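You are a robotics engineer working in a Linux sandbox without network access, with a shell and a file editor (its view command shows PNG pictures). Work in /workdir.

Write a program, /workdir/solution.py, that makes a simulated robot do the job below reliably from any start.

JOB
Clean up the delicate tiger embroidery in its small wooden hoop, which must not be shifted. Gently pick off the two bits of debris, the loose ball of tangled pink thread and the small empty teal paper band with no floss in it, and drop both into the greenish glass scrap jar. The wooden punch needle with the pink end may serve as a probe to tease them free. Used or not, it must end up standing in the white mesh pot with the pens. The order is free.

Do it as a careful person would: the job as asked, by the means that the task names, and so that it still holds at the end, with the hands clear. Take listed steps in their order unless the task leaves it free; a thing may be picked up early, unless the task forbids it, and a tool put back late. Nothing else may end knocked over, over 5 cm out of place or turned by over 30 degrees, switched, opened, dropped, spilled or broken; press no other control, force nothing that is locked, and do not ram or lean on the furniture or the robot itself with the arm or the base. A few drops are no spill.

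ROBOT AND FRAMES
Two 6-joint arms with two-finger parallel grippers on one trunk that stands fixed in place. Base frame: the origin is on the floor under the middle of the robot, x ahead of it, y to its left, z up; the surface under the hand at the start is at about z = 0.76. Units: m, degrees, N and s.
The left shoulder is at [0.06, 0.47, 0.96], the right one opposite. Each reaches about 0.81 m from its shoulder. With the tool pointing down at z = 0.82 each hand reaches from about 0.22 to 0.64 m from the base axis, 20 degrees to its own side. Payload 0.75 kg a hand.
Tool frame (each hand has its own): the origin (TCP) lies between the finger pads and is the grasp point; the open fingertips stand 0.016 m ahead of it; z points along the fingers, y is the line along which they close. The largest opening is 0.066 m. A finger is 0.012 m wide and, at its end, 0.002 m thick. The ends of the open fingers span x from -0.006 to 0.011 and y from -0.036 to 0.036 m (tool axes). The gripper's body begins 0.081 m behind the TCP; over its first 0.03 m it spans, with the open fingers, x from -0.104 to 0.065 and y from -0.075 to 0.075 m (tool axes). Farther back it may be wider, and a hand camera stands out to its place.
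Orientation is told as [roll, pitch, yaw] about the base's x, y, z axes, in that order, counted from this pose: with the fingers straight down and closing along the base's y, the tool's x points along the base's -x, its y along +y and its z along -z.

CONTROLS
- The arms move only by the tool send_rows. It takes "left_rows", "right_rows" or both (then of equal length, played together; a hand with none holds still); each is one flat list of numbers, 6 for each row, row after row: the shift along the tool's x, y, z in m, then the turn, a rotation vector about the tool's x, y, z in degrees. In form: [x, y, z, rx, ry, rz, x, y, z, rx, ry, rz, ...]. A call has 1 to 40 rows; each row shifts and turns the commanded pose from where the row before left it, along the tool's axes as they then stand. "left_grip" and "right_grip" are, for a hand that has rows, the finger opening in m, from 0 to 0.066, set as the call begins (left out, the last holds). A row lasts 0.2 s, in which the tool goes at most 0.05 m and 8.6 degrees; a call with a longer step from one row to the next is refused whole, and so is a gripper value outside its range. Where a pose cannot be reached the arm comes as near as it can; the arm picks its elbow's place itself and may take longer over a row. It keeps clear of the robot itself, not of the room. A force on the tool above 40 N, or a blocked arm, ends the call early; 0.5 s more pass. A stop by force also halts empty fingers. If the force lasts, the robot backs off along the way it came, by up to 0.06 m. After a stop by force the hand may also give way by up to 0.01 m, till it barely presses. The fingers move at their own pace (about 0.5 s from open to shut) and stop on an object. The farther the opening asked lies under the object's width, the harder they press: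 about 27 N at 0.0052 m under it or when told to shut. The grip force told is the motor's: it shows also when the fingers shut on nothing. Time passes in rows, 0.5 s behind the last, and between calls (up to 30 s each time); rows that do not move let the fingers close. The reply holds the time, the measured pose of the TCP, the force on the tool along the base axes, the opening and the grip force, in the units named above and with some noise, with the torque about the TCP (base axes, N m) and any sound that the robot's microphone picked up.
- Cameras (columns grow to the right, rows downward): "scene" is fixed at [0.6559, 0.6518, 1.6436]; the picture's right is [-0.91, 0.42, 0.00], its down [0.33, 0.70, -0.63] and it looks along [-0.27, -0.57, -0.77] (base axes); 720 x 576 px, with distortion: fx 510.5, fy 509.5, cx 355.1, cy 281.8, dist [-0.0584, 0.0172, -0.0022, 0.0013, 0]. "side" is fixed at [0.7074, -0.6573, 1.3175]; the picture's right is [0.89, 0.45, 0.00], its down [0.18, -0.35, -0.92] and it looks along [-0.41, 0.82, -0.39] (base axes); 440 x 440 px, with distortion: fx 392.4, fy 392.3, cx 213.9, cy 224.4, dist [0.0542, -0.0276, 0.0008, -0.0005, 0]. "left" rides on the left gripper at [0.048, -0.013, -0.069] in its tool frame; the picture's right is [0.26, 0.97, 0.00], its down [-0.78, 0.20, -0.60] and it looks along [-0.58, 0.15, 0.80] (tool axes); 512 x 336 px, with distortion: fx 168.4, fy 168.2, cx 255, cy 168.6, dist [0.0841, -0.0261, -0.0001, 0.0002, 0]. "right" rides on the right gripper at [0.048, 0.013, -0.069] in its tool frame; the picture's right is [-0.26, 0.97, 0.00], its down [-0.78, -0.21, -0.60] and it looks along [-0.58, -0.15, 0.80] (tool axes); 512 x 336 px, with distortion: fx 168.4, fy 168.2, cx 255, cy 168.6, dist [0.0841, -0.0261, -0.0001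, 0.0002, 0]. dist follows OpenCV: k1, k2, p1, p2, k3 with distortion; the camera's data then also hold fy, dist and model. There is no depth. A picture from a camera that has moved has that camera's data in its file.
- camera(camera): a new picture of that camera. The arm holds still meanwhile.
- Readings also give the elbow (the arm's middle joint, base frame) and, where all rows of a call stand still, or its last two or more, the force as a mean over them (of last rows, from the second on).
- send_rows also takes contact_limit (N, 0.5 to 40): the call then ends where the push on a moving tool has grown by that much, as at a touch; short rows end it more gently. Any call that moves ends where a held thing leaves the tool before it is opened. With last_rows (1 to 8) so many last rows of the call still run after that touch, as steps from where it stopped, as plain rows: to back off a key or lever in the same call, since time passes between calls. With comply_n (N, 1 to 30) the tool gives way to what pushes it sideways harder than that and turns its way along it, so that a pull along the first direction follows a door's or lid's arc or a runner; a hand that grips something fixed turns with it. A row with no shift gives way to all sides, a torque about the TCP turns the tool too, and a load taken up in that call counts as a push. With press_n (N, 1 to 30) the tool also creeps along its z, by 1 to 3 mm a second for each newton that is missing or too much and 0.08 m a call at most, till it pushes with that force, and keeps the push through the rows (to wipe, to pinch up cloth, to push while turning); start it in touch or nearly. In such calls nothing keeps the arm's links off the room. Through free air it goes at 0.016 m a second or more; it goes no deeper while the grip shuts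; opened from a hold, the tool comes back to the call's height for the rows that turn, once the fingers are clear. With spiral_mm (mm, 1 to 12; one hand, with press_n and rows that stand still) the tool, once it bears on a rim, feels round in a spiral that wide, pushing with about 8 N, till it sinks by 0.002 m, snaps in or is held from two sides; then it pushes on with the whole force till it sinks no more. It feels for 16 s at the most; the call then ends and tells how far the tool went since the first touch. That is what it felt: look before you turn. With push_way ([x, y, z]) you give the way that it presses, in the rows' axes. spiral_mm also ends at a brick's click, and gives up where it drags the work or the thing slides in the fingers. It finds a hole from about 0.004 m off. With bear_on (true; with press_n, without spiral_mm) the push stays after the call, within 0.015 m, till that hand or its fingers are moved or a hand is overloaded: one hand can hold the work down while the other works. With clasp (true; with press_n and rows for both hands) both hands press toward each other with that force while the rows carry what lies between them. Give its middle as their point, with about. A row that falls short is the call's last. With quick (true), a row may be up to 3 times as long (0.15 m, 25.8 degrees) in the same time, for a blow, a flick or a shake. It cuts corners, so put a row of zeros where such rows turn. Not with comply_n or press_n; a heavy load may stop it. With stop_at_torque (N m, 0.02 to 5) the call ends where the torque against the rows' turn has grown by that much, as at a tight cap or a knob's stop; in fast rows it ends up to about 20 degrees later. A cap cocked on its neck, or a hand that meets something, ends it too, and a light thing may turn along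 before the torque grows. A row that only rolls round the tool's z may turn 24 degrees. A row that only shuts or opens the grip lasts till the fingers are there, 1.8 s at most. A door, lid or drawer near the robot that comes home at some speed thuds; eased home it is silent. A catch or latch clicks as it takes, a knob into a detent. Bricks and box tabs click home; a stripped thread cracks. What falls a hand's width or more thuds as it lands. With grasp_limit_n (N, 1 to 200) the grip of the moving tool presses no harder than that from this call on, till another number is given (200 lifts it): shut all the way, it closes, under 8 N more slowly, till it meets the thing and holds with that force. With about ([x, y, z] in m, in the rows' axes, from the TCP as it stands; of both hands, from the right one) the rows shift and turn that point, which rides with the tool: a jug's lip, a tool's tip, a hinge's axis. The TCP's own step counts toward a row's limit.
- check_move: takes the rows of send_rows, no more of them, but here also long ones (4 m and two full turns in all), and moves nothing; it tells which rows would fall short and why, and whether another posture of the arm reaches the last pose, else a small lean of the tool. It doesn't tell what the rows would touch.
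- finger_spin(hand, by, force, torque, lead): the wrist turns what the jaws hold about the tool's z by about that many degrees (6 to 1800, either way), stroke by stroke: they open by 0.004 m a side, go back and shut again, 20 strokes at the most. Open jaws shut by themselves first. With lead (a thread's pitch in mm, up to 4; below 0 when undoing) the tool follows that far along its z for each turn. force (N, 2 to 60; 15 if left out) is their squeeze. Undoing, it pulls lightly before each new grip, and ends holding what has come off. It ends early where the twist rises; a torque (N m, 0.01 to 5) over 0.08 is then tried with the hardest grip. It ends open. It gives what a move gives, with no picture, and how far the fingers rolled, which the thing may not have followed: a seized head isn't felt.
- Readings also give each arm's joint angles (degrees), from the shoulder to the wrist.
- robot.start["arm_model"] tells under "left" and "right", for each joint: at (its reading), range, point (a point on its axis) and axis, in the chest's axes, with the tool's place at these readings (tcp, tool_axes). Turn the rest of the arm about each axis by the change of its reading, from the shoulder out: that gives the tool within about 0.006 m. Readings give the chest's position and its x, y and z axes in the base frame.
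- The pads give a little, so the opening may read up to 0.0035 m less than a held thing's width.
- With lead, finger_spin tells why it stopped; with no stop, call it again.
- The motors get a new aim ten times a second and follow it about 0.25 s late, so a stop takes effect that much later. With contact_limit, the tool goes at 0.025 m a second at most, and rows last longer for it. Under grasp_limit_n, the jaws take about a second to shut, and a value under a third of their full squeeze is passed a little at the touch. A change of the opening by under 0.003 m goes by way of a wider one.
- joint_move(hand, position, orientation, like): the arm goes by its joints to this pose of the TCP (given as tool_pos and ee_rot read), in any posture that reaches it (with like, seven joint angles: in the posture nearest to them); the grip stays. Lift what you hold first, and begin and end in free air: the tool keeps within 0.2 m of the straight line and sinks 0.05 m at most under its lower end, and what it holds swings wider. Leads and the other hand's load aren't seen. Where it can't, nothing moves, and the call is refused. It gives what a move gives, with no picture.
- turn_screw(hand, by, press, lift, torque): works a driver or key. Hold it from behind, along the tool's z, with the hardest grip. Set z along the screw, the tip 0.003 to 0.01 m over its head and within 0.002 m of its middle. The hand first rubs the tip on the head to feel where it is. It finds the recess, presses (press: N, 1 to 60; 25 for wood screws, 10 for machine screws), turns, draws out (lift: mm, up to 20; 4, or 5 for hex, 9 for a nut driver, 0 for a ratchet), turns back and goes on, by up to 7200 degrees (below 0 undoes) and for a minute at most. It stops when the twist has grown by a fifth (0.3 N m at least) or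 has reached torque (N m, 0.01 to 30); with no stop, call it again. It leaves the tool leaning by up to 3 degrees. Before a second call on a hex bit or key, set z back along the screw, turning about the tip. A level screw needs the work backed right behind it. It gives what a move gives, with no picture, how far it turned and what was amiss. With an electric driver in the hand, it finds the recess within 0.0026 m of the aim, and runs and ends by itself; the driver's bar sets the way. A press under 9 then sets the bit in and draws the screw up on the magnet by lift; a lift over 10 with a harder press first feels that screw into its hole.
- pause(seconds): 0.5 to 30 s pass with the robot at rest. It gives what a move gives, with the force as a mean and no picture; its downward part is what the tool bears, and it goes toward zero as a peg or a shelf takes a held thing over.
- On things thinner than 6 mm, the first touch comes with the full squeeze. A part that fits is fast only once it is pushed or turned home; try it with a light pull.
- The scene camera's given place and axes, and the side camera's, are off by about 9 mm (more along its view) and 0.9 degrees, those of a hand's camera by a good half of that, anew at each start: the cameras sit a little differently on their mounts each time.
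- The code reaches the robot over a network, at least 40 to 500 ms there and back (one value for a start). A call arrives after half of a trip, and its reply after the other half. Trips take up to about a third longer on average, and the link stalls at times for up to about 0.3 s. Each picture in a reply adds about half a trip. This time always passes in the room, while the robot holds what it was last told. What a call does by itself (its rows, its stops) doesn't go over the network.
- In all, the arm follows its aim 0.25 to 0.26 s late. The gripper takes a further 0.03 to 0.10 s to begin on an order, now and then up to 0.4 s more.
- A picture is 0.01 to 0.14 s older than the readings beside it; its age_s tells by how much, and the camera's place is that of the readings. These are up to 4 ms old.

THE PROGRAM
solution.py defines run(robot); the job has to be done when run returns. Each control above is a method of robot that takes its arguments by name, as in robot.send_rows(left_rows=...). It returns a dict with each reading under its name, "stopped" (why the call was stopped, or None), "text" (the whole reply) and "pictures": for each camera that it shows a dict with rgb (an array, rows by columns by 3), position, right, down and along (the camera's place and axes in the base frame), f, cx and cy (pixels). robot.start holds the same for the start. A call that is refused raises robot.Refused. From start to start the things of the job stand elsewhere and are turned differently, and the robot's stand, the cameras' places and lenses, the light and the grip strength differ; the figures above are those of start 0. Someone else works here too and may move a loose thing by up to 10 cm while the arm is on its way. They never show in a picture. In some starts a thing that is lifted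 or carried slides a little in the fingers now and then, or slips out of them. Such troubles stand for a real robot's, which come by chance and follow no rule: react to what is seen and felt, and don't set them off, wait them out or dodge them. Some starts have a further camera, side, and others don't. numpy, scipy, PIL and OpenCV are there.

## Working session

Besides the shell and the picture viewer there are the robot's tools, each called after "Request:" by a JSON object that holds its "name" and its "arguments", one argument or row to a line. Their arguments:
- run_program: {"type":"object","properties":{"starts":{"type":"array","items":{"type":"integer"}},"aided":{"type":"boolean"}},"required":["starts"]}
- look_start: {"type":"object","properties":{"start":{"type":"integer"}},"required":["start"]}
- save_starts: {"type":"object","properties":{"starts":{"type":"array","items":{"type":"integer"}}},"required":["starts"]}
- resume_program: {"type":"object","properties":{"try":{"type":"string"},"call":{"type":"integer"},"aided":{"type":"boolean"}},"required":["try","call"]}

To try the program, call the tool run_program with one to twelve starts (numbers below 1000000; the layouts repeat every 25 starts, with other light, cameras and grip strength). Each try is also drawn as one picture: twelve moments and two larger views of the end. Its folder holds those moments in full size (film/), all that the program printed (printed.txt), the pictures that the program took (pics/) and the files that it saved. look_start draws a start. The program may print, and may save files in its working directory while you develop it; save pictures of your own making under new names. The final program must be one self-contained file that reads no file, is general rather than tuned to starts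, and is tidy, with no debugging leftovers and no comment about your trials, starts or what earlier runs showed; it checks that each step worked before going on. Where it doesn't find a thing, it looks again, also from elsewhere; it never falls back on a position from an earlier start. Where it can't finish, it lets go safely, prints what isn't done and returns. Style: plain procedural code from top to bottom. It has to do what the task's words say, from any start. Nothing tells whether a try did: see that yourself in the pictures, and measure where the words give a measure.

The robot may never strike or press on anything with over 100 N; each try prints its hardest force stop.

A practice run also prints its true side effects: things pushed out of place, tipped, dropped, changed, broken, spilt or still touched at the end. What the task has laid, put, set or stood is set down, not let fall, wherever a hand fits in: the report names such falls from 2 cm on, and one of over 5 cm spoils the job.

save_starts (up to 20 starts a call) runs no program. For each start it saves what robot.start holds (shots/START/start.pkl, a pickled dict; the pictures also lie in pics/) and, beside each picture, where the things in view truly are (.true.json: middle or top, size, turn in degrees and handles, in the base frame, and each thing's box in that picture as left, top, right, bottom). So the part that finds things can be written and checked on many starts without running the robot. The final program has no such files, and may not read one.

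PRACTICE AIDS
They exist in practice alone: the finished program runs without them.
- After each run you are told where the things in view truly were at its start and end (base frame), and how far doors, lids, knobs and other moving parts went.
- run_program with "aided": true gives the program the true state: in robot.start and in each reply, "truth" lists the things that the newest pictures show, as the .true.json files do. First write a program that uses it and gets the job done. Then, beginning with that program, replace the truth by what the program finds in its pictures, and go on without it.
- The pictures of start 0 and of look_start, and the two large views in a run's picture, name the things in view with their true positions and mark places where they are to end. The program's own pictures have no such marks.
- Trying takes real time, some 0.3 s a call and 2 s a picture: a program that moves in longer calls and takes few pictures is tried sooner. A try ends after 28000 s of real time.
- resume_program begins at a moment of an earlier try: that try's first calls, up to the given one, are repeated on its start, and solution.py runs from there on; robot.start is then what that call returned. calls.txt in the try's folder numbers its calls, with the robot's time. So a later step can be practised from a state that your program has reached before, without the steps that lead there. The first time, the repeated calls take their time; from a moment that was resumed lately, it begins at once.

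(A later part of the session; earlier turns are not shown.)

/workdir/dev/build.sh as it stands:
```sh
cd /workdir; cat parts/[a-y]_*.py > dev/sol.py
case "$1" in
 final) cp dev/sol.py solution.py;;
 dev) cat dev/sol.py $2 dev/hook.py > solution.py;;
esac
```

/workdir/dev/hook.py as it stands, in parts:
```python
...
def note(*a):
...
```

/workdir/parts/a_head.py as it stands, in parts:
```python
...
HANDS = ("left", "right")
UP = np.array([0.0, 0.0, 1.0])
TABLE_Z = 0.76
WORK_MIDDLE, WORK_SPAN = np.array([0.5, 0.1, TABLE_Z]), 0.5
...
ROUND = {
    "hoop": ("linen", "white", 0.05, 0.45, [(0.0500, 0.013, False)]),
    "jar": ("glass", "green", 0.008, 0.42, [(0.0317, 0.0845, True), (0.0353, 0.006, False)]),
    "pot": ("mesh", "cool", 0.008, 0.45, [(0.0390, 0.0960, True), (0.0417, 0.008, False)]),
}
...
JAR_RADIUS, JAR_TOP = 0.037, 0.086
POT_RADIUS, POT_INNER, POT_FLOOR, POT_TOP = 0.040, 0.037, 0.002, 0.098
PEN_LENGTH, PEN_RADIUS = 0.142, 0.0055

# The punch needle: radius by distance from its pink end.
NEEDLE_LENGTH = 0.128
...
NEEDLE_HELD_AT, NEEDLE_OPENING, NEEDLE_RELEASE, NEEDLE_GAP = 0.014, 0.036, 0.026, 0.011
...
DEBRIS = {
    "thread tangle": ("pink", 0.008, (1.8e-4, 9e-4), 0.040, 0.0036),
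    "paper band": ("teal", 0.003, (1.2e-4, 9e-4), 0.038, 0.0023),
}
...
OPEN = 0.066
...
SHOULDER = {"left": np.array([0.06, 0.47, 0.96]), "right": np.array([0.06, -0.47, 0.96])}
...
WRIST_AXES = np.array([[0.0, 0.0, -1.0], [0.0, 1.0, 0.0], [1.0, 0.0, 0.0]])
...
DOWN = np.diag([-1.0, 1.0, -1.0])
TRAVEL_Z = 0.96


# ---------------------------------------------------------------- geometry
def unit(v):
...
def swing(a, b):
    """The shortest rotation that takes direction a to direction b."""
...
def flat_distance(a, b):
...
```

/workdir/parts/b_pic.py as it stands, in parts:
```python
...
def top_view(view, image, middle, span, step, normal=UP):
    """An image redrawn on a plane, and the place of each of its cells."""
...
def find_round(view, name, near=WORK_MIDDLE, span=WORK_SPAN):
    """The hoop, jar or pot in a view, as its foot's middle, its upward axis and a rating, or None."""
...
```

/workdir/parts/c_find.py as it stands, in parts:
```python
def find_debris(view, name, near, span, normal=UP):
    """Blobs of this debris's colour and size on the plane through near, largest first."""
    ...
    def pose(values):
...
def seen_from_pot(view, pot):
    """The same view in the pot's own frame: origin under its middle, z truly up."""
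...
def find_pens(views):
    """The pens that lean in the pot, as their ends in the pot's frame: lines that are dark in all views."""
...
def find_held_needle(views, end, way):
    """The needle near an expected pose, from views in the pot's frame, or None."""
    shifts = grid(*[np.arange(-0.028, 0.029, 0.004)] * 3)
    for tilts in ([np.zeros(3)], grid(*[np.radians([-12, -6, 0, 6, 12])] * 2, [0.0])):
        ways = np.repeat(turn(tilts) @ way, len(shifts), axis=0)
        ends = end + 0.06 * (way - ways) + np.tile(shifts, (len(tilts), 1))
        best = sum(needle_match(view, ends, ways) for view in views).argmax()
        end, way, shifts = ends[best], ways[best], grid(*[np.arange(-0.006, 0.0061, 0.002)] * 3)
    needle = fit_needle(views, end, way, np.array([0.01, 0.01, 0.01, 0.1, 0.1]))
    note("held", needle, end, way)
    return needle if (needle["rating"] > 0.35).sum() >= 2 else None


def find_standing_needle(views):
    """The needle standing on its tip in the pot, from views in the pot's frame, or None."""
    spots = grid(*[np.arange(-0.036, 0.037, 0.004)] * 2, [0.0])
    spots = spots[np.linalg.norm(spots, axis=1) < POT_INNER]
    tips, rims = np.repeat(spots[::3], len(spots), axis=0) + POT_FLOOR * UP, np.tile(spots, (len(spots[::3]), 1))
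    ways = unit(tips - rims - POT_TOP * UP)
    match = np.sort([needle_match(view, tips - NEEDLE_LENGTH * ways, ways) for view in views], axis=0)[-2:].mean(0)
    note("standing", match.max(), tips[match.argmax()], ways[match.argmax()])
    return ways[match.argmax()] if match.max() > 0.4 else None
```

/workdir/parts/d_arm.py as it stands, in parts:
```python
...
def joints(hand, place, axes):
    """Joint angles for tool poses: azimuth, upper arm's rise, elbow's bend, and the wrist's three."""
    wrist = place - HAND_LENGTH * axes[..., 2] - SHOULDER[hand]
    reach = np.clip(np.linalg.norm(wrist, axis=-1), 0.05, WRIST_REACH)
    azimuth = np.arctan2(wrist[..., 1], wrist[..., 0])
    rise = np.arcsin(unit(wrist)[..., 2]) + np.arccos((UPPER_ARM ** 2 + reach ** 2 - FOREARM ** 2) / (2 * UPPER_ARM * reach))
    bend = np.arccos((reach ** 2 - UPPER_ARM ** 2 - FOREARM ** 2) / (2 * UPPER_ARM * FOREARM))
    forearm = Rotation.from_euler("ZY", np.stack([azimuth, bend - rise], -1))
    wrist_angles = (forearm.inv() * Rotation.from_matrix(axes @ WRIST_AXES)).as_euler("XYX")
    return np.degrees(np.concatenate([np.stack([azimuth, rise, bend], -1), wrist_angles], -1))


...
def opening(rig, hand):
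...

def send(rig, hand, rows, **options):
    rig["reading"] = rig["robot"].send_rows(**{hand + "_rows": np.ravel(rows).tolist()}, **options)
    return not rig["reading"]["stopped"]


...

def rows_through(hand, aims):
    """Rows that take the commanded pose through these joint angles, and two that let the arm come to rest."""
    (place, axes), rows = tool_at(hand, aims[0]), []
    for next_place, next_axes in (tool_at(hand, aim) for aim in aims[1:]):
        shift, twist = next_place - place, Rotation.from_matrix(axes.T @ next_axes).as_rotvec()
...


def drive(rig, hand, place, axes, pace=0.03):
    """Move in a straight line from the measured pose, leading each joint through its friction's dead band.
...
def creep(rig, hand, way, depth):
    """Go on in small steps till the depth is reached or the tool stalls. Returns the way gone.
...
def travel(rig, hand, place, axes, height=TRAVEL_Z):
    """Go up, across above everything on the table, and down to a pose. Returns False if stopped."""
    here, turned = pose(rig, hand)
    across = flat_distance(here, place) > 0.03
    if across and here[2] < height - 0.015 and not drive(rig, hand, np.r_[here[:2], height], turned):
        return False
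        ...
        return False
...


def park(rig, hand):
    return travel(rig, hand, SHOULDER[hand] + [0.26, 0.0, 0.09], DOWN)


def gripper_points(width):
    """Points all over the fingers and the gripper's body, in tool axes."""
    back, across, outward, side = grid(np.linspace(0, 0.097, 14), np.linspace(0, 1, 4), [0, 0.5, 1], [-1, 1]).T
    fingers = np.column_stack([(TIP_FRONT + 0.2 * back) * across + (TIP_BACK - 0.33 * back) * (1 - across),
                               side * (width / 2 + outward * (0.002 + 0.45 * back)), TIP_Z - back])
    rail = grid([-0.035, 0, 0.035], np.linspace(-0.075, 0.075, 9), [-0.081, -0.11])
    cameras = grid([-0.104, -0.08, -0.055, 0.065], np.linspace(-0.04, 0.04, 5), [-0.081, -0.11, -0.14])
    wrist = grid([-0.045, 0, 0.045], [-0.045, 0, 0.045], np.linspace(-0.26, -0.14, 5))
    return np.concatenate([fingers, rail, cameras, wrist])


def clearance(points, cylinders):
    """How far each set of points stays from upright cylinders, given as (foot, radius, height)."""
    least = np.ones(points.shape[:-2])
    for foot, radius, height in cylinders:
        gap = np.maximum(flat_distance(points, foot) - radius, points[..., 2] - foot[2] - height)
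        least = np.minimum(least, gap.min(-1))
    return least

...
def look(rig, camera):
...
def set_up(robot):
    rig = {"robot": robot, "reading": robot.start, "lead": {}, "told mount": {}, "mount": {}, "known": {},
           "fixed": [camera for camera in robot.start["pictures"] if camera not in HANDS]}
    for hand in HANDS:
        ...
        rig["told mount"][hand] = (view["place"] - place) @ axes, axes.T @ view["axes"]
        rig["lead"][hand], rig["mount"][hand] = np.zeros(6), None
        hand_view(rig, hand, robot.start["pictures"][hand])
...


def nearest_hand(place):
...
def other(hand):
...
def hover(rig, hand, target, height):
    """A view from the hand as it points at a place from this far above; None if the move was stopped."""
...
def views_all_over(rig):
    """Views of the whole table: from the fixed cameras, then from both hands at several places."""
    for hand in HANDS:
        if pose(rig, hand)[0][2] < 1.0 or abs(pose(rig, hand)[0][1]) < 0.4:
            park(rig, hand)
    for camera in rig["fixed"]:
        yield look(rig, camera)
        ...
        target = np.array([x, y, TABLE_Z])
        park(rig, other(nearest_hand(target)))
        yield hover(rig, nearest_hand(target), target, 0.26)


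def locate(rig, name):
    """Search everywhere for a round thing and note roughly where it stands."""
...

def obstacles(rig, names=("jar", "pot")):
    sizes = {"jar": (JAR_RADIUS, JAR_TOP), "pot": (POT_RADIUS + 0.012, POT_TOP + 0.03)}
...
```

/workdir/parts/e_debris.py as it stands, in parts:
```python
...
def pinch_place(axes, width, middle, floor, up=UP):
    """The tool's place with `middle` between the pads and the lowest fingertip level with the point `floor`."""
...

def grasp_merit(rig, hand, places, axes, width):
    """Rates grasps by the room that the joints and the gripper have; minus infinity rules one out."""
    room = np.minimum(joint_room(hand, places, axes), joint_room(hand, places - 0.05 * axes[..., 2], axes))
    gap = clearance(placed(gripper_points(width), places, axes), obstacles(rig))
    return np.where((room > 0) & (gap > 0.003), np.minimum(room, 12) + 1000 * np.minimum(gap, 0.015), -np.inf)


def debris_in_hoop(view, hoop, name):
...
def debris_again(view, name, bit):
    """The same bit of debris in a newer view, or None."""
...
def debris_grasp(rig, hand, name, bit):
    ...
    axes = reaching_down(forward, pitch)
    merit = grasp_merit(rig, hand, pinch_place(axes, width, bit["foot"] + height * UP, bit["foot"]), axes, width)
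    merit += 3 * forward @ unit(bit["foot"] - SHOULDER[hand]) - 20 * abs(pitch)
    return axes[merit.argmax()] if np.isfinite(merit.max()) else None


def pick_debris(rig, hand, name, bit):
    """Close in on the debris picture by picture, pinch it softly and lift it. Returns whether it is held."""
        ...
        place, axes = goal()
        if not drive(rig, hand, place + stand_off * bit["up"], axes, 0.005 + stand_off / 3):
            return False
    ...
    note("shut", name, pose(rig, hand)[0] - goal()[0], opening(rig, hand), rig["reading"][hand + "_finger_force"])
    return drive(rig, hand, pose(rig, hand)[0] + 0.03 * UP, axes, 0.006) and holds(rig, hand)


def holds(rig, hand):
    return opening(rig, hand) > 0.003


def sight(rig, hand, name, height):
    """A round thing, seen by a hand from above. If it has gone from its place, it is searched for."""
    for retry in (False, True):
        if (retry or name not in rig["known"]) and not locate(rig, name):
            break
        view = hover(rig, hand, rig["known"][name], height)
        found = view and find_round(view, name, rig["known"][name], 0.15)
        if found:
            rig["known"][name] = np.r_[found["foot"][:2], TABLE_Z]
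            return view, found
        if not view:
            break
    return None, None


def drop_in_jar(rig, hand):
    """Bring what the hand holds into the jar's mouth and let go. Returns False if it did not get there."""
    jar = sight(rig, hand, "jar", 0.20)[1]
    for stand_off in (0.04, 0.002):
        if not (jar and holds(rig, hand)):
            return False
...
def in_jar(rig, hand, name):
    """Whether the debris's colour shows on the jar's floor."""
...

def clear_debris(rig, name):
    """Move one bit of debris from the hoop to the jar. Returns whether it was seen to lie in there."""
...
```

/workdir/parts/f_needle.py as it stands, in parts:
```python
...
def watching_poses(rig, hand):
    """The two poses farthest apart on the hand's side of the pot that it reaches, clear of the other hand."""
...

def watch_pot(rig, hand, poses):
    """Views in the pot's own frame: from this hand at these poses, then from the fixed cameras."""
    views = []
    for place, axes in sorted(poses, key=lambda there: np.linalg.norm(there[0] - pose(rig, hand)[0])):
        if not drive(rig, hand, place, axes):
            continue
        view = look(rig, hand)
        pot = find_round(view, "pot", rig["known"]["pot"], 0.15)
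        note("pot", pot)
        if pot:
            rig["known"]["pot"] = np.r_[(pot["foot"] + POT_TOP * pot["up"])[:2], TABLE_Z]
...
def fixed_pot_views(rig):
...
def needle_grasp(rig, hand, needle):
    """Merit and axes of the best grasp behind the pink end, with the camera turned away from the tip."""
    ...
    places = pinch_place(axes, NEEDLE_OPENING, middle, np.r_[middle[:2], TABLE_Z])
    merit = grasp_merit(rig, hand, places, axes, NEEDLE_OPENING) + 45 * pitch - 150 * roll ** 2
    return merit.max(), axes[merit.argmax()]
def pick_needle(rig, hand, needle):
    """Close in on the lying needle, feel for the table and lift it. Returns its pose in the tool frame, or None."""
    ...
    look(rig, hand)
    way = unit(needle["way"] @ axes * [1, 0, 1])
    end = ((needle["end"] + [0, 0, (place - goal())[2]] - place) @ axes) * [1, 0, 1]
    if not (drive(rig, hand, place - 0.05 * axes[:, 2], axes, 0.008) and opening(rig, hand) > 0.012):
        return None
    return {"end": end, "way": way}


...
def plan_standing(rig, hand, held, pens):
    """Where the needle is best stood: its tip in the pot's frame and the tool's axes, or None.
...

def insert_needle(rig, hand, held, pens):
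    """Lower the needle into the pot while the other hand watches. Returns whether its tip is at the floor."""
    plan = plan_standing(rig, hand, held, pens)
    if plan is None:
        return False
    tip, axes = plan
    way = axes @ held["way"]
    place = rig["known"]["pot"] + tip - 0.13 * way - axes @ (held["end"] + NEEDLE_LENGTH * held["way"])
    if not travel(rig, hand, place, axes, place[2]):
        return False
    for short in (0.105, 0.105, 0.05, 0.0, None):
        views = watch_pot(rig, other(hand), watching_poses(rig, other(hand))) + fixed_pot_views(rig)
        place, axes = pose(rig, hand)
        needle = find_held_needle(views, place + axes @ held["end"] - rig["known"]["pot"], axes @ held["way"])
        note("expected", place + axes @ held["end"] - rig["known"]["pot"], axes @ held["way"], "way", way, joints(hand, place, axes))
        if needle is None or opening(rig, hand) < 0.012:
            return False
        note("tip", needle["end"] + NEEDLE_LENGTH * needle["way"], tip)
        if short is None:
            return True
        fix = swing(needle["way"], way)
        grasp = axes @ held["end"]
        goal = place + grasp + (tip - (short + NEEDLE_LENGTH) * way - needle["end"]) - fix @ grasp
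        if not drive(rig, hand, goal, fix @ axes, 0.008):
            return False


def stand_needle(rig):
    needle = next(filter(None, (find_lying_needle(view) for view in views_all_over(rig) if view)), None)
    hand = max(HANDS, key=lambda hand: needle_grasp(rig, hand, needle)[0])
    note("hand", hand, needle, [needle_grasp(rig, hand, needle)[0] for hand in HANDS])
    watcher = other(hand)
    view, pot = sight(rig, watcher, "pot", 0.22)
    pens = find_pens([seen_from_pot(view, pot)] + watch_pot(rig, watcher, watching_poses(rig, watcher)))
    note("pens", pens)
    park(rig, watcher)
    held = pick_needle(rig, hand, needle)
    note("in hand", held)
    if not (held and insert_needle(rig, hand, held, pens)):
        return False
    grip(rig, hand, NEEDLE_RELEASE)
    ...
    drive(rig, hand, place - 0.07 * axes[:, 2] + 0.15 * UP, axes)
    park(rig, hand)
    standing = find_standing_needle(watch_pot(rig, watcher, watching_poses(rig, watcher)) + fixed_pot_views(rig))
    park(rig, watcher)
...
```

```bash
cd /workdir && python3 - <<'EOF'
s=open('parts/d_arm.py').read()
s=s.replace('''    wrist_angles = (forearm.inv() * Rotation.from_matrix(axes @ WRIST_AXES)).as_euler("XYX")
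    return np.degrees(np.concatenate([np.stack([azimuth, rise, bend], -1), wrist_angles], -1))
''','''    m = forearm.inv().as_matrix() @ axes @ WRIST_AXES
    return np.degrees(np.stack([azimuth, rise, bend, np.arctan2(m[..., 1, 0], -m[..., 2, 0]),
                                np.arccos(np.clip(m[..., 0, 0], -1, 1)), np.arctan2(m[..., 0, 1], m[..., 0, 2])], -1))
''')
a,b=s.index('def send('),s.index('def rows_through')
s=s[:a]+'''def holds(rig, hand):
    return rig["shut"][hand] and opening(rig, hand) > 0.003


def send(rig, hand, rows, **options):
    """Play rows on one hand. After a stop, which leaves no lead in the command, the fingers get time to settle."""
    rig["reading"] = rig["robot"].send_rows(**{hand + "_rows": np.ravel(rows).tolist()}, **options)
    if not rig["reading"]["stopped"]:
        return True
    rig["lead"][hand], rig["reading"] = np.zeros(6), rig["robot"].pause(seconds=1.0)
    return False


def grip(rig, hand, width, limit=200):
    rig["shut"][hand] = width == 0
    send(rig, hand, np.zeros((2, 6)), grasp_limit_n=limit, **{hand + "_grip": float(width)})


'''+s[b:]
s=s.replace('''    across = flat_distance(here, place) > 0.03
''','''    across = flat_distance(here, place) > 0.04 or Rotation.from_matrix(turned.T @ axes).magnitude() > 0.7
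''')
s=s.replace('''def park(rig, hand):
    return travel(rig, hand, SHOULDER[hand] + [0.26, 0.0, 0.09], DOWN)
''','''def park(rig, hand):
    place = SHOULDER[hand] + [0.26, 0.0, 0.09]
    if np.linalg.norm(pose(rig, hand)[0] - place) > 0.04:
        travel(rig, hand, place, DOWN)


def lift(rig, hand, way):
    """Lift what the fingers have closed on, and note where it came from. Returns whether it is held."""
    place, axes = rig["taken from"][hand] = pose(rig, hand)
    drive(rig, hand, place + way, axes, 0.006)
    return holds(rig, hand)


def put_back(rig, hand):
    """Set down whatever the hand still holds where it came from."""
    if holds(rig, hand):
        place, axes = rig["taken from"][hand]
        if travel(rig, hand, place + 0.015 * UP, axes, 1.02):
            creep(rig, hand, -UP, pose(rig, hand)[0][2] - place[2] - 0.002)
        grip(rig, hand, opening(rig, hand) + 0.012)
        drive(rig, hand, pose(rig, hand)[0] + 0.04 * UP, pose(rig, hand)[1], 0.008)
''')
s=s.replace('''    rig = {"robot": robot, "reading": robot.start, "lead": {}, "told mount": {}, "mount": {}, "known": {},
           "fixed": [camera for camera in robot.start["pictures"] if camera not in HANDS]}''','''    """What the program keeps track of: readings, the state of each hand, and where things are known to be."""
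    rig = {"robot": robot, "reading": robot.start, "known": {}, "first views": [],
           "fixed": [camera for camera in robot.start["pictures"] if camera not in HANDS],
           "lead": {}, "shut": {}, "taken from": {}, "told mount": {}, "mount": {}}''')
s=s.replace('rig["lead"][hand], rig["mount"][hand] = np.zeros(6), None','rig["lead"][hand], rig["shut"][hand], rig["mount"][hand] = np.zeros(6), False, None')
s=s.replace('''        if pose(rig, hand)[0][2] < 1.0 or abs(pose(rig, hand)[0][1]) < 0.4:
            park(rig, hand)
''','''        park(rig, hand)
''')
s=s.replace('''        park(rig, other(nearest_hand(target)))
        yield hover(rig, nearest_hand(target), target, 0.26)
''','''        view = hover(rig, nearest_hand(target), target, 0.26)
        park(rig, nearest_hand(target))
        if view:
            yield view
''').replace(" for view in views_all_over(rig) if view)"," for view in views_all_over(rig))")
a=s.index('def obstacles')
s=s[:a]+'''def sight(rig, hand, name, height):
    """A view from above a round thing, and the thing in it. If it has left its place, it is searched for."""
    for again in (False, True):
        if (again or name not in rig["known"]) and not locate(rig, name):
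            break
        view = hover(rig, hand, rig["known"][name], height)
        if view is None:
            break
        found = find_round(view, name, rig["known"][name], 0.15)
        if found:
            rig["known"][name] = np.r_[found["foot"][:2], TABLE_Z]
            return view, found
    return None, None


def obstacles(rig, names):
    return [(rig["known"][name], *BULK[name]) for name in names if name in rig["known"]]


'''
open('parts/d_arm.py','w').write(s)

s=open('parts/a_head.py').read()
s=s.replace('''PEN_LENGTH, PEN_RADIUS = 0.142, 0.0055
''','''PEN_LENGTH, PEN_RADIUS = 0.142, 0.0055
BULK = {"hoop": (0.054, 0.013), "jar": (JAR_RADIUS, JAR_TOP), "pot": (0.052, 0.128)}  # radius and height to keep out of
''').replace('TRAVEL_Z = 0.96\n','TRAVEL_Z = 0.96\nATTEMPTS = 10\n')
open('parts/a_head.py','w').write(s)

s=open('parts/e_debris.py').read()
s=s.replace('def grasp_merit(rig, hand, places, axes, width):','def grasp_merit(rig, hand, places, axes, width, avoid):').replace("obstacles(rig))","obstacles(rig, avoid))")
s=s.replace('''    merit = grasp_merit(rig, hand, pinch_place(axes, width, bit["foot"] + height * UP, bit["foot"]), axes, width)
''','''    places = pinch_place(axes, width, bit["foot"] + height * UP, bit["foot"])
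    merit = grasp_merit(rig, hand, places, axes, width, ("jar", "pot") if "hoop" in bit else BULK)
''')
s=s.replace('''    return drive(rig, hand, pose(rig, hand)[0] + 0.03 * UP, axes, 0.006) and holds(rig, hand)
''','''    return lift(rig, hand, 0.03 * UP)
''').replace("if not drive(rig, hand, place + stand_off * bit[\"up\"], axes, 0.005 + stand_off / 3):","if not drive(rig, hand, place + stand_off * bit[\"up\"], axes, 0.005 + stand_off / 3):")
a,b=s.index('def holds('),s.index('def drop_in_jar')
s=s[:a]+s[b:]
a=s.index('def clear_debris')
s=s[:a]+'''def lay_there_before(rig, name, place):
    """Whether the first pictures already show the debris's colour at this place, reckoned from the hoop."""
    colour, height = DEBRIS[name][:2]
    return any((top_view(view, view[colour], place + hoop["foot"] - rig["known"]["hoop"] + height * UP,
                         0.016, 0.002)[0] > 0.5).sum() > 8 for view, hoop in rig["first views"] if hoop)


def debris_on_table(rig, hand, name, near):
    """Search the table around a place for debris that has fallen or been moved there."""
    for aside in ((0, 0), (-0.1, 0.08), (-0.1, -0.08), (0.06, -0.12), (0.06, 0.12), (-0.2, 0)):
        target = np.r_[near[:2] + aside, TABLE_Z]
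        view = hover(rig, hand, target, 0.2)
        for bit in find_debris(view, name, target, 0.2) if view else []:
            note("candidate", bit, lay_there_before(rig, name, bit["foot"]))
            if not lay_there_before(rig, name, bit["foot"]):
                view = hover(rig, hand, bit["foot"], 0.13)
                bit = view and debris_again(view, name, bit)
                if bit:
                    return bit
    return None


def clear_debris(rig, name):
    """Move one bit of debris from the hoop to the jar. Returns whether it was seen to lie in there."""
    if "hoop" not in rig["known"]:
        return False
    hand, last_held = nearest_hand(rig["known"]["hoop"]), rig["known"]["hoop"]
    for _ in range(ATTEMPTS):
        if not holds(rig, hand):
            grip(rig, hand, OPEN if pose(rig, hand)[0][2] > 0.9 else DEBRIS[name][3])
            view, hoop = sight(rig, hand, "hoop", 0.16)
            bit = hoop and debris_in_hoop(view, hoop, name)
            if not bit and in_jar(rig, hand, name):
                return True
            bit = bit or debris_on_table(rig, hand, name, last_held)
            if not bit:
                return False
            last_held = bit["foot"]
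            if not pick_debris(rig, hand, name, bit):
                continue
        if drop_in_jar(rig, hand) and in_jar(rig, hand, name):
            return True
        last_held = pose(rig, hand)[0]
    put_back(rig, hand)
    return False


'''
open('parts/e_debris.py','w').write(s)

s=open('parts/f_needle.py').read()
import re
s=re.sub(r'        note\("opt".*\n','',s)
s=s.replace("places, axes, NEEDLE_OPENING) + 45","places, axes, NEEDLE_OPENING, BULK) + 45")
s=s.replace('''    look(rig, hand)
    way = unit(''','''    way = unit(''').replace('''    if not (drive(rig, hand, place - 0.05 * axes[:, 2], axes, 0.008) and opening(rig, hand) > 0.012):
        return None
    return {"end": end, "way": way}
''','''    return {"end": end, "way": way} if lift(rig, hand, -0.05 * axes[:, 2]) else None
''')
a=s.index('def insert_needle')
s=s[:a]+'''def insert_needle(rig, hand, held, pens):
    """Lower the needle into the pot in stages, measured by the other hand. Returns whether its tip is down."""
    plan, pot = plan_standing(rig, hand, held, pens), rig["known"]["pot"]
    if plan is None:
        return False
    tip, axes = plan
    way, watcher, stages = axes @ held["way"], other(hand), [0.105, 0.05, 0.0]
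    home = pot + tip - axes @ (held["end"] + NEEDLE_LENGTH * held["way"])
    if not travel(rig, hand, home - 0.125 * way, axes, home[2] + 0.15):
        return False
    for _ in range(8):
        views = watch_pot(rig, watcher) + fixed_pot_views(rig)
        place, axes = pose(rig, hand)
        grasp = axes @ held["end"]
        needle = find_held_needle(views, place + grasp - rig["known"]["pot"], axes @ held["way"])
        if needle is None or not holds(rig, hand) or flat_distance(pot, rig["known"]["pot"]) > 0.02:
            return False
        ends = needle["end"] + np.outer([0, NEEDLE_LENGTH], needle["way"]) - tip
        short, astray = -ends[1] @ way, np.linalg.norm(np.cross(ends, way), axis=1).max()
        note("stage", stages, short, astray, ends[1], needle["way"] - axes @ held["way"], joints(hand, place, axes))
        if short < 0.006 and astray < 0.02:
            return True
        if short < stages[0] + 0.012 and astray < (0.005 if short > 0.08 else 0.008):
            stages = stages[1:] or stages
        fix = swing(needle["way"], way)
        goal = place + grasp - fix @ grasp - ends[0] - (stages[0] + NEEDLE_LENGTH) * way
        if not drive(rig, hand, goal, fix @ axes, 0.008):
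            return False
    return False


def withdraw(rig, hand):
    """Take the hand straight up until a held needle clears the pens."""
    place, axes = pose(rig, hand)
    drive(rig, hand, np.r_[place[:2], max(place[2], TABLE_Z + 0.27)], axes, 0.015)


def needle_stands(rig, hand):
    """Whether this hand and the fixed cameras see the needle standing in the pot."""
    park(rig, other(hand))
    stands = find_standing_needle(watch_pot(rig, hand) + fixed_pot_views(rig))
    park(rig, hand)
    return stands


def survey_pens(rig):
    """The pens' places in the pot, or None if the pot is not found."""
    hand = nearest_hand(rig["known"].get("pot", WORK_MIDDLE))
    view, pot = sight(rig, hand, "pot", 0.22)
    pens = pot and find_pens([seen_from_pot(view, pot)] + watch_pot(rig, hand))
    note("pens", pens)
    park(rig, hand)
    return pens


def stand_needle(rig):
    """Stand the needle in the pot. Returns whether it was seen to stand there."""
    hand, held, pens = HANDS[0], None, None
    for _ in range(ATTEMPTS):
        if not (held and holds(rig, hand)):
            needle = next(filter(None, map(find_lying_needle, views_all_over(rig))), None)
            pens = survey_pens(rig)
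            if pens is None or needle is None:
                return pens is not None and needle_stands(rig, nearest_hand(rig["known"]["pot"]))
            hand = max(HANDS, key=lambda hand: needle_grasp(rig, hand, needle)[0])
            note("hand", hand, needle, [needle_grasp(rig, hand, needle)[0] for hand in HANDS])
            held = pick_needle(rig, hand, needle)
            note("in hand", held)
            if held is None:
                continue
        if insert_needle(rig, hand, held, pens):
            grip(rig, hand, NEEDLE_RELEASE)
            place, axes = pose(rig, hand)
            drive(rig, hand, place - 0.05 * axes[:, 2] + 0.015 * UP, axes, 0.006)
            withdraw(rig, hand)
            if needle_stands(rig, other(hand)):
                return True
        withdraw(rig, hand)
        park(rig, other(hand))
    put_back(rig, hand)
    return False


'''
s=s.replace('''def watch_pot(rig, hand, poses):
    """Views in the pot's own frame: from this hand at these poses, then from the fixed cameras."""
    views = []
    for place, axes in sorted(poses, key''','''def watch_pot(rig, hand):
    """Views from this hand's watching poses, in the pot's own frame."""
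    views = []
    if opening(rig, hand) < OPEN - 0.005:
        grip(rig, hand, OPEN)
    for place, axes in sorted(watching_poses(rig, hand), key''').replace('        note("pot", pot)\n','')
open('parts/f_needle.py','w').write(s)
s=open('parts/c_find.py').read()
s=s.replace('''"""The needle standing on its tip in the pot, from views in the pot's frame, or None."""''','''"""Whether two of these views in the pot's frame show the needle standing on its tip in it."""
    if len(views) < 2:
        return False''').replace("return ways[match.argmax()] if match.max() > 0.4 else None","return match.max() > 0.45")
s=s.replace('''in the pot's frame, or None."""
    shifts''','''in the pot's frame, or None."""
    if len(views) < 2:
        return None
    shifts''').replace('''"""The needle near an expected pose, from views in the pot's frame, or None."""
    shifts''','''XX''').replace('note("held", needle, end, way)','note("held", needle)')
open('parts/c_find.py','w').write(s)
EOF
cat > parts/g_run.py <<'EOF'
# ---------------------------------------------------------------- the job

def run(robot):
    rig = set_up(robot)
    to_do = {name: f"the {name} is not in the scrap jar" for name in DEBRIS}
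    to_do["needle"] = "the punch needle does not stand in the pen pot"
    try:
        for name in ROUND:
            locate(rig, name)
        views = [look(rig, camera) for camera in rig["fixed"]]
        rig["first views"] = [(view, find_round(view, "hoop")) for view in views]
        for name in DEBRIS:
            if clear_debris(rig, name):
                del to_do[name]
        if stand_needle(rig):
            del to_do["needle"]
    except robot.Refused as refusal:
        print("The robot refused a move:", refusal)
    for hand in HANDS:
        put_back(rig, hand)
        park(rig, hand)
    print("Not done: " + "; ".join(to_do.values()) + "." if to_do else "Done.")
EOF
sh dev/build.sh dev; grep -n "len(views) < 2" parts/c_find.py; python3 -c "import solution"
```

```text
102:    if len(views) < 2:
117:    if len(views) < 2:
```

Request:
{"name": "run_program", "arguments": {
  "starts": [1,17],
  "aided": true
}}

```text
start 1: the program ran to its end; ended at 234 s after 134 calls; force stops 0; side effects: none; picture: runs/016_start1/film.png
truly, at the start (base frame, m): thread tangle middle [0.654, 0.37, 0.781], turned 67.0 degrees; scrap jar middle [0.275, 0.168, 0.803], turned 87.0 degrees; empty skein band middle [0.646, 0.329, 0.775], turned -90.0 degrees; punch needle middle [0.414, 0.02, 0.769], turned -90.0 degrees; pen pot middle [0.35, -0.1, 0.809], turned -90.0 degrees; tiger embroidery hoop middle [0.664, 0.351, 0.767], turned -90.0 degrees; pen middle [0.343, -0.09, 0.823], turned 71.0 degrees; pen middle [0.35, -0.107, 0.823], turned -109.0 degrees; thread tangle middle [0.26, 0.16, 0.772], turned 87.0 degrees; thread tangle middle [0.276, 0.185, 0.772], turned 87.0 degrees; floss cone middle [0.565, -0.22, 0.824], turned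 -90.0 degrees; practice hoop middle [0.59, -0.048, 0.765], turned -70.0 degrees
truly, at the end (base frame, m): thread tangle middle [0.284, 0.151, 0.776], turned 40.0 degrees; scrap jar middle [0.275, 0.168, 0.803], turned 87.0 degrees; empty skein band middle [0.287, 0.166, 0.77], turned -152.0 degrees; punch needle middle [0.369, -0.111, 0.827], turned -109.0 degrees; pen pot middle [0.35, -0.1, 0.809], turned -90.0 degrees; tiger embroidery hoop middle [0.664, 0.351, 0.767], turned -90.0 degrees; winder crank middle [0.534, -0.43, 0.823], turned to 0.0 degrees (shut 0.0, open 360.0); winder chuck middle [0.565, -0.33, 0.806], turned to 0.0 degrees (shut 0.0, open 360.0); thread tangle middle [0.276, 0.185, 0.772], turned 87.0 degrees; thread tangle middle [0.26, 0.16, 0.772], turned 87.0 degrees; floss cone middle [0.565, -0.22, 0.824], turned -90.0 degrees; pen middle [0.349, -0.107, 0.823], turned -110.0 degrees; linen cloth middle [0.636, 0.384, 0.764]; pen middle [0.343, -0.09, 0.823], turned 72.0 degrees
truly, parts that move: winder crank turns from 0 (shut) to 360 (open) degrees: 0 at the start, 0 to 0 on the way, 0 at the end; winder chuck turns from 0 (shut) to 360 (open) degrees: 0 at the start, 0 to 0 on the way, 0 at the end; hoop thumb screw turns from -360 (shut) to 360 (open) degrees: -0 at the start, -0 to -0 on the way, -0 at the end; practice hoop screw turns from -360 (shut) to 0 (open) degrees: 0 at the start, 0 to 0 on the way, 0 at the end
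Done.

start 17: the program ran to its end; ended at 335 s after 167 calls; force stops 0; side effects: none; picture: runs/016_start17/film.png
truly, at the start (base frame, m): thread tangle middle [0.654, 0.32, 0.781], turned 67.0 degrees; scrap jar middle [0.381, 0.154, 0.803], turned -118.0 degrees; empty skein band middle [0.646, 0.28, 0.775], turned -90.0 degrees; punch needle middle [0.414, -0.03, 0.769], turned -90.0 degrees; pen pot middle [0.35, -0.15, 0.809], turned -90.0 degrees; tiger embroidery hoop middle [0.664, 0.302, 0.767], turned -90.0 degrees; pen middle [0.343, -0.14, 0.823], turned 71.0 degrees; pen middle [0.35, -0.157, 0.823], turned -109.0 degrees; thread tangle middle [0.398, 0.155, 0.772], turned -118.0 degrees; thread tangle middle [0.373, 0.139, 0.772], turned -118.0 degrees; practice hoop middle [0.59, -0.098, 0.765], turned -70.0 degrees; floss cone middle [0.565, -0.27, 0.824], turned -90.0 degrees; linen cloth middle [0.636, 0.334, 0.764]
truly, at the end (base frame, m): thread tangle middle [0.367, 0.17, 0.777], turned 42.0 degrees; scrap jar middle [0.381, 0.154, 0.803], turned -118.0 degrees; empty skein band middle [0.381, 0.162, 0.773], turned -161.0 degrees; punch needle middle [0.369, -0.161, 0.827], turned -129.0 degrees; pen pot middle [0.35, -0.15, 0.809], turned -90.0 degrees; tiger embroidery hoop middle [0.662, 0.3, 0.767], turned -90.0 degrees; winder crank middle [0.534, -0.48, 0.823], turned to 0.0 degrees (shut 0.0, open 360.0); winder chuck middle [0.565, -0.38, 0.806], turned to 0.0 degrees (shut 0.0, open 360.0); pen middle [0.35, -0.157, 0.823], turned -109.0 degrees; floss cone middle [0.565, -0.27, 0.824], turned -90.0 degrees; pen middle [0.343, -0.14, 0.823], turned 71.0 degrees; thread tangle middle [0.399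, 0.155, 0.772], turned -117.0 degrees; thread tangle middle [0.373, 0.139, 0.772], turned -120.0 degrees; linen cloth middle [0.635, 0.333, 0.764]
truly, parts that move: winder crank turns from 0 (shut) to 360 (open) degrees: 0 at the start, 0 to 0 on the way, 0 at the end; winder chuck turns from 0 (shut) to 360 (open) degrees: 0 at the start, 0 to 0 on the way, 0 at the end; hoop thumb screw turns from -360 (shut) to 360 (open) degrees: -0 at the start, -0 to -0 on the way, -0 at the end; practice hoop screw turns from -360 (shut) to 0 (open) degrees: 0 at the start, 0 to 0 on the way, 0 at the end
Not done: the thread tangle is not in the scrap jar.
```

```bash
cd /workdir; tail -n 60 runs/016*/notes.txt | cut -c1-220
```

```text
==> runs/016_start1/notes.txt <==
18 aim thread tangle [0.0008 0.0033 0.0098] [3.6 -10.3 -10.4]
21 down thread tangle [-0.0002 0.0041 -0.0013]
22 shut thread tangle [-0.0007 0.0039 -0.002] 0.0201 4.2
30 jar [0.0022 0.0018 0.0027] 0.6049
35 in jar thread tangle 136
47 aim paper band [0.0004 0.0004 0.009] [2.1 -14.7 19.4]
51 down paper band [-0.0023 0.0011 -0.0009]
52 shut paper band [-0.002 0.0009 -0.0008] 0.0259 6.6
60 jar [0.0014 0.001 0.0018] 0.66
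65 in jar paper band 186
74 pens (([-0.0176 -0.0261 0.006] [0.0079 0.048 0.1244]) ([0.0011 0.0315 0.006] [-0.0141 -0.0466 0.1236]))
75 hand left {end:[0.4709 0.004 0.769] way:[-1 0.0007 0] rating:[1]} [17.73 11.79]
78 stand [-0.0005 -0.0013 -0.0062] [9.6 1.4 179.7] [-46.85 31.09 34.88 -5.696 78.32 134.3]
79 needle {end:[0.4832 0.0199 0.769] way:[-1 0.0078 0] rating:[1]}
80 stand [0.0033 -0.0013 0.0059] [8.8 2.8 -179.9] [-45.96 25.52 35.19 -4.303 72.1 135.2]
81 needle {end:[0.4814 0.0178 0.769] way:[-0.9999 0.0158 0] rating:[0.9714]}
82 stand [0.0021 0.0007 0.0043] [8.1 2.7 179.5] [-46.49 22.42 35.16 -3.936 69.6 135.3]
83 needle {end:[0.4804 0.0165 0.769] way:[-0.9998 0.0207 0] rating:[0.9571]}
90 down [-0.0031 0.001 0.0013]
91 shut [-0.0035 0.0006 0.0017] 0.0177
92 in hand {end:[0.0205 0 0.0103] way:[-0.9997 0 -0.0247]}
92 plan (0.004633 [0.006 -0.009 0.013] 0.004279 0.002863 [-25 6] 13.02)
101 held {end:[0.0446 -0.016 0.2597] way:[-0.0785 0.0171 -0.9968] rating:[0.6857 0.7 0.8429 0.4]}
101 stage [0.105 0.05 0] 0.1214 0.01709 [0.0285 -0.0048 0.1191] [0.0081 -0.0202 -0.0012] [-75.79 35.75 57.69 102.3 52.61 65.16]
108 held {end:[0.0277 -0.0189 0.2453] way:[-0.0998 0.032 -0.9945] rating:[0.7 0.8143 0.8714 0.9714]}
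108 stage [0.105 0.05 0] 0.1056 0.001511 [0.009 -0.0058 0.105] [0.0048 -0.0272 -0.0017] [-77.7 35.07 58.22 100.5 54.07 65.87]
115 held {end:[0.024 -0.0157 0.1914] way:[-0.0829 0.0499 -0.9953] rating:[0.6714 0.8857 0.7714 0.9571]}
115 stage [0.05 0] 0.05141 0.003208 [0.0074 -0.0003 0.051] [0.0135 -0.0211 -0.0025] [-78.08 30.46 60.89 105.4 56.06 58]
122 held {end:[0.0196 -0.0145 0.1431] way:[-0.0993 0.0372 -0.9944] rating:[0.8 0.6143 0.6571 0.8714]}
122 stage [0] 0.002918 0.001243 [0.0009 -0.0008 0.0028] [0.012 -0.0243 -0.0025] [-78.65 25.25 60.71 107.7 57.51 51.79]
133 standing 0.5853 [-0.004 -0.02 0.002] [-0.314 -0.1178 -0.9421]

==> runs/016_start17/notes.txt <==
18 aim thread tangle [-0.001 0.0006 0.0092] [3.9 -9.4 -10.5]
23 down thread tangle [-0.0029 0.0032 0.0005]
24 shut thread tangle [-0.003 0.0031 -0.0008] 0.0193 8.4
32 jar [-0.0012 0.0042 0.0025] 0.5751
37 in jar thread tangle 4
47 in jar thread tangle 14
53 candidate {foot:[0.4622 -0.0239 0.76] way:[1 0 0] up:[0 0 1] area:0.000336} True
55 candidate {foot:[0.463 -0.0103 0.76] way:[1 0 0] up:[0 0 1] area:0.0003546} True
70 aim paper band [0.002 -0.0004 0.0115] [4.3 -13.7 14]
77 down paper band [0.0033 0.0004 -0.0015]
78 shut paper band [0.0037 0.0016 -0.0013] 0.0257 6.1
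86 jar [0.0001 0.0045 0.0006] 0.5944
91 in jar paper band 280
100 pens (([-0.0176 -0.0261 0.006] [0.0079 0.048 0.1244]) ([0.0055 0.031 0.006] [-0.0152 -0.0463 0.1233]))
101 hand right {end:[0.4722 -0.0183 0.769] way:[-0.9998 -0.0211 0] rating:[0.9714]} [11.62 20.72]
104 stand [-0.0015 0.0013 -0.0066] [-7.8 -0.4 -178.5] [45.71 29.02 30.82 5.904 83.06 -136.2]
105 needle {end:[0.4843 -0.0302 0.769] way:[-0.9999 0.0118 0] rating:[1]}
106 stand [0.0003 0.0019 0.0077] [-8.5 0.5 179.8] [44.79 25.7 35.14 5.87 74.26 -136.3]
107 needle {end:[0.4832 -0.029 0.769] way:[-1 0.0057 0] rating:[0.9857]}
108 stand [-0.0005 -0.0026 -0.0052] [-7.4 -0.5 179.7] [45 21.59 35.3 5.857 71.45 -136.3]
109 needle {end:[0.4732 -0.028 0.769] way:[-1 0.0017 0] rating:[0.8143]}
117 down [0.0013 0.0022 0.0012]
118 shut [0.0011 0.0023 0.0018] 0.0173
119 in hand {end:[0.0159 0 0.0095] way:[-1 0 -0.0047]}
119 plan (0.006749 [0.009 -0.006 0.013] 0.004072 0.004045 [-20 6] 27.93)
126 held {end:[0.0381 -0.0357 0.2651] way:[-0.0801 0.0669 -0.9945] rating:[0.8143 0.0571 0.2143]}
128 plan (0.006749 [0.009 -0.006 0.013] 0.004072 0.004045 [-20 6] 26.09)
135 held {end:[0.0358 -0.0021 0.2649] way:[-0.1077 -0.0916 -0.99] rating:[0.6714 0.8286 0.3 0.1571]}
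135 stage [0.105 0.05 0] 0.126 0.01313 [0.013 -0.0078 0.1252] [-0.0086 -0.1284 0.0044] [72.63 55.44 92.8 -83.5 88.96 -52.56]
142 held {end:[0.0303 -0.0153 0.2419] way:[-0.0892 0.0319 -0.9955] rating:[0.7857 0.6429 0.2571 0.6714]}
142 stage [0.105 0.05 0] 0.1021 0.001679 [0.0099 -0.0052 0.1015] [0.0072 -0.121 -0.012] [72.64 55.1 96.07 -82.12 86.86 -42.71]
149 held {end:[0.027 -0.0136 0.1896] way:[-0.0855 0.0339 -0.9958] rating:[0.5857 0.7857 0.4143 0.8143]}
149 stage [0.05 0] 0.04969 0.00271 [0.0071 -0.0033 0.0491] [0.0172 -0.1232 -0.0135] [73.11 48.29 96.76 -81.99 85.82 -35.14]
156 held {end:[0.0231 -0.0163 0.1424] way:[-0.0851 0.1064 -0.9907] rating:[0.6143 0.5143 0.5286 0.4714]}
156 stage [0] 0.002743 0.005743 [0.0032 0.0034 0.0026] [0.0274 -0.0585 -0.0108] [73.83 41.44 95.75 -81.6 84.8 -29.07]
166 standing 0.8053 [0.02 -0.02 0.002] [0 -0.0416 -0.9991]
```

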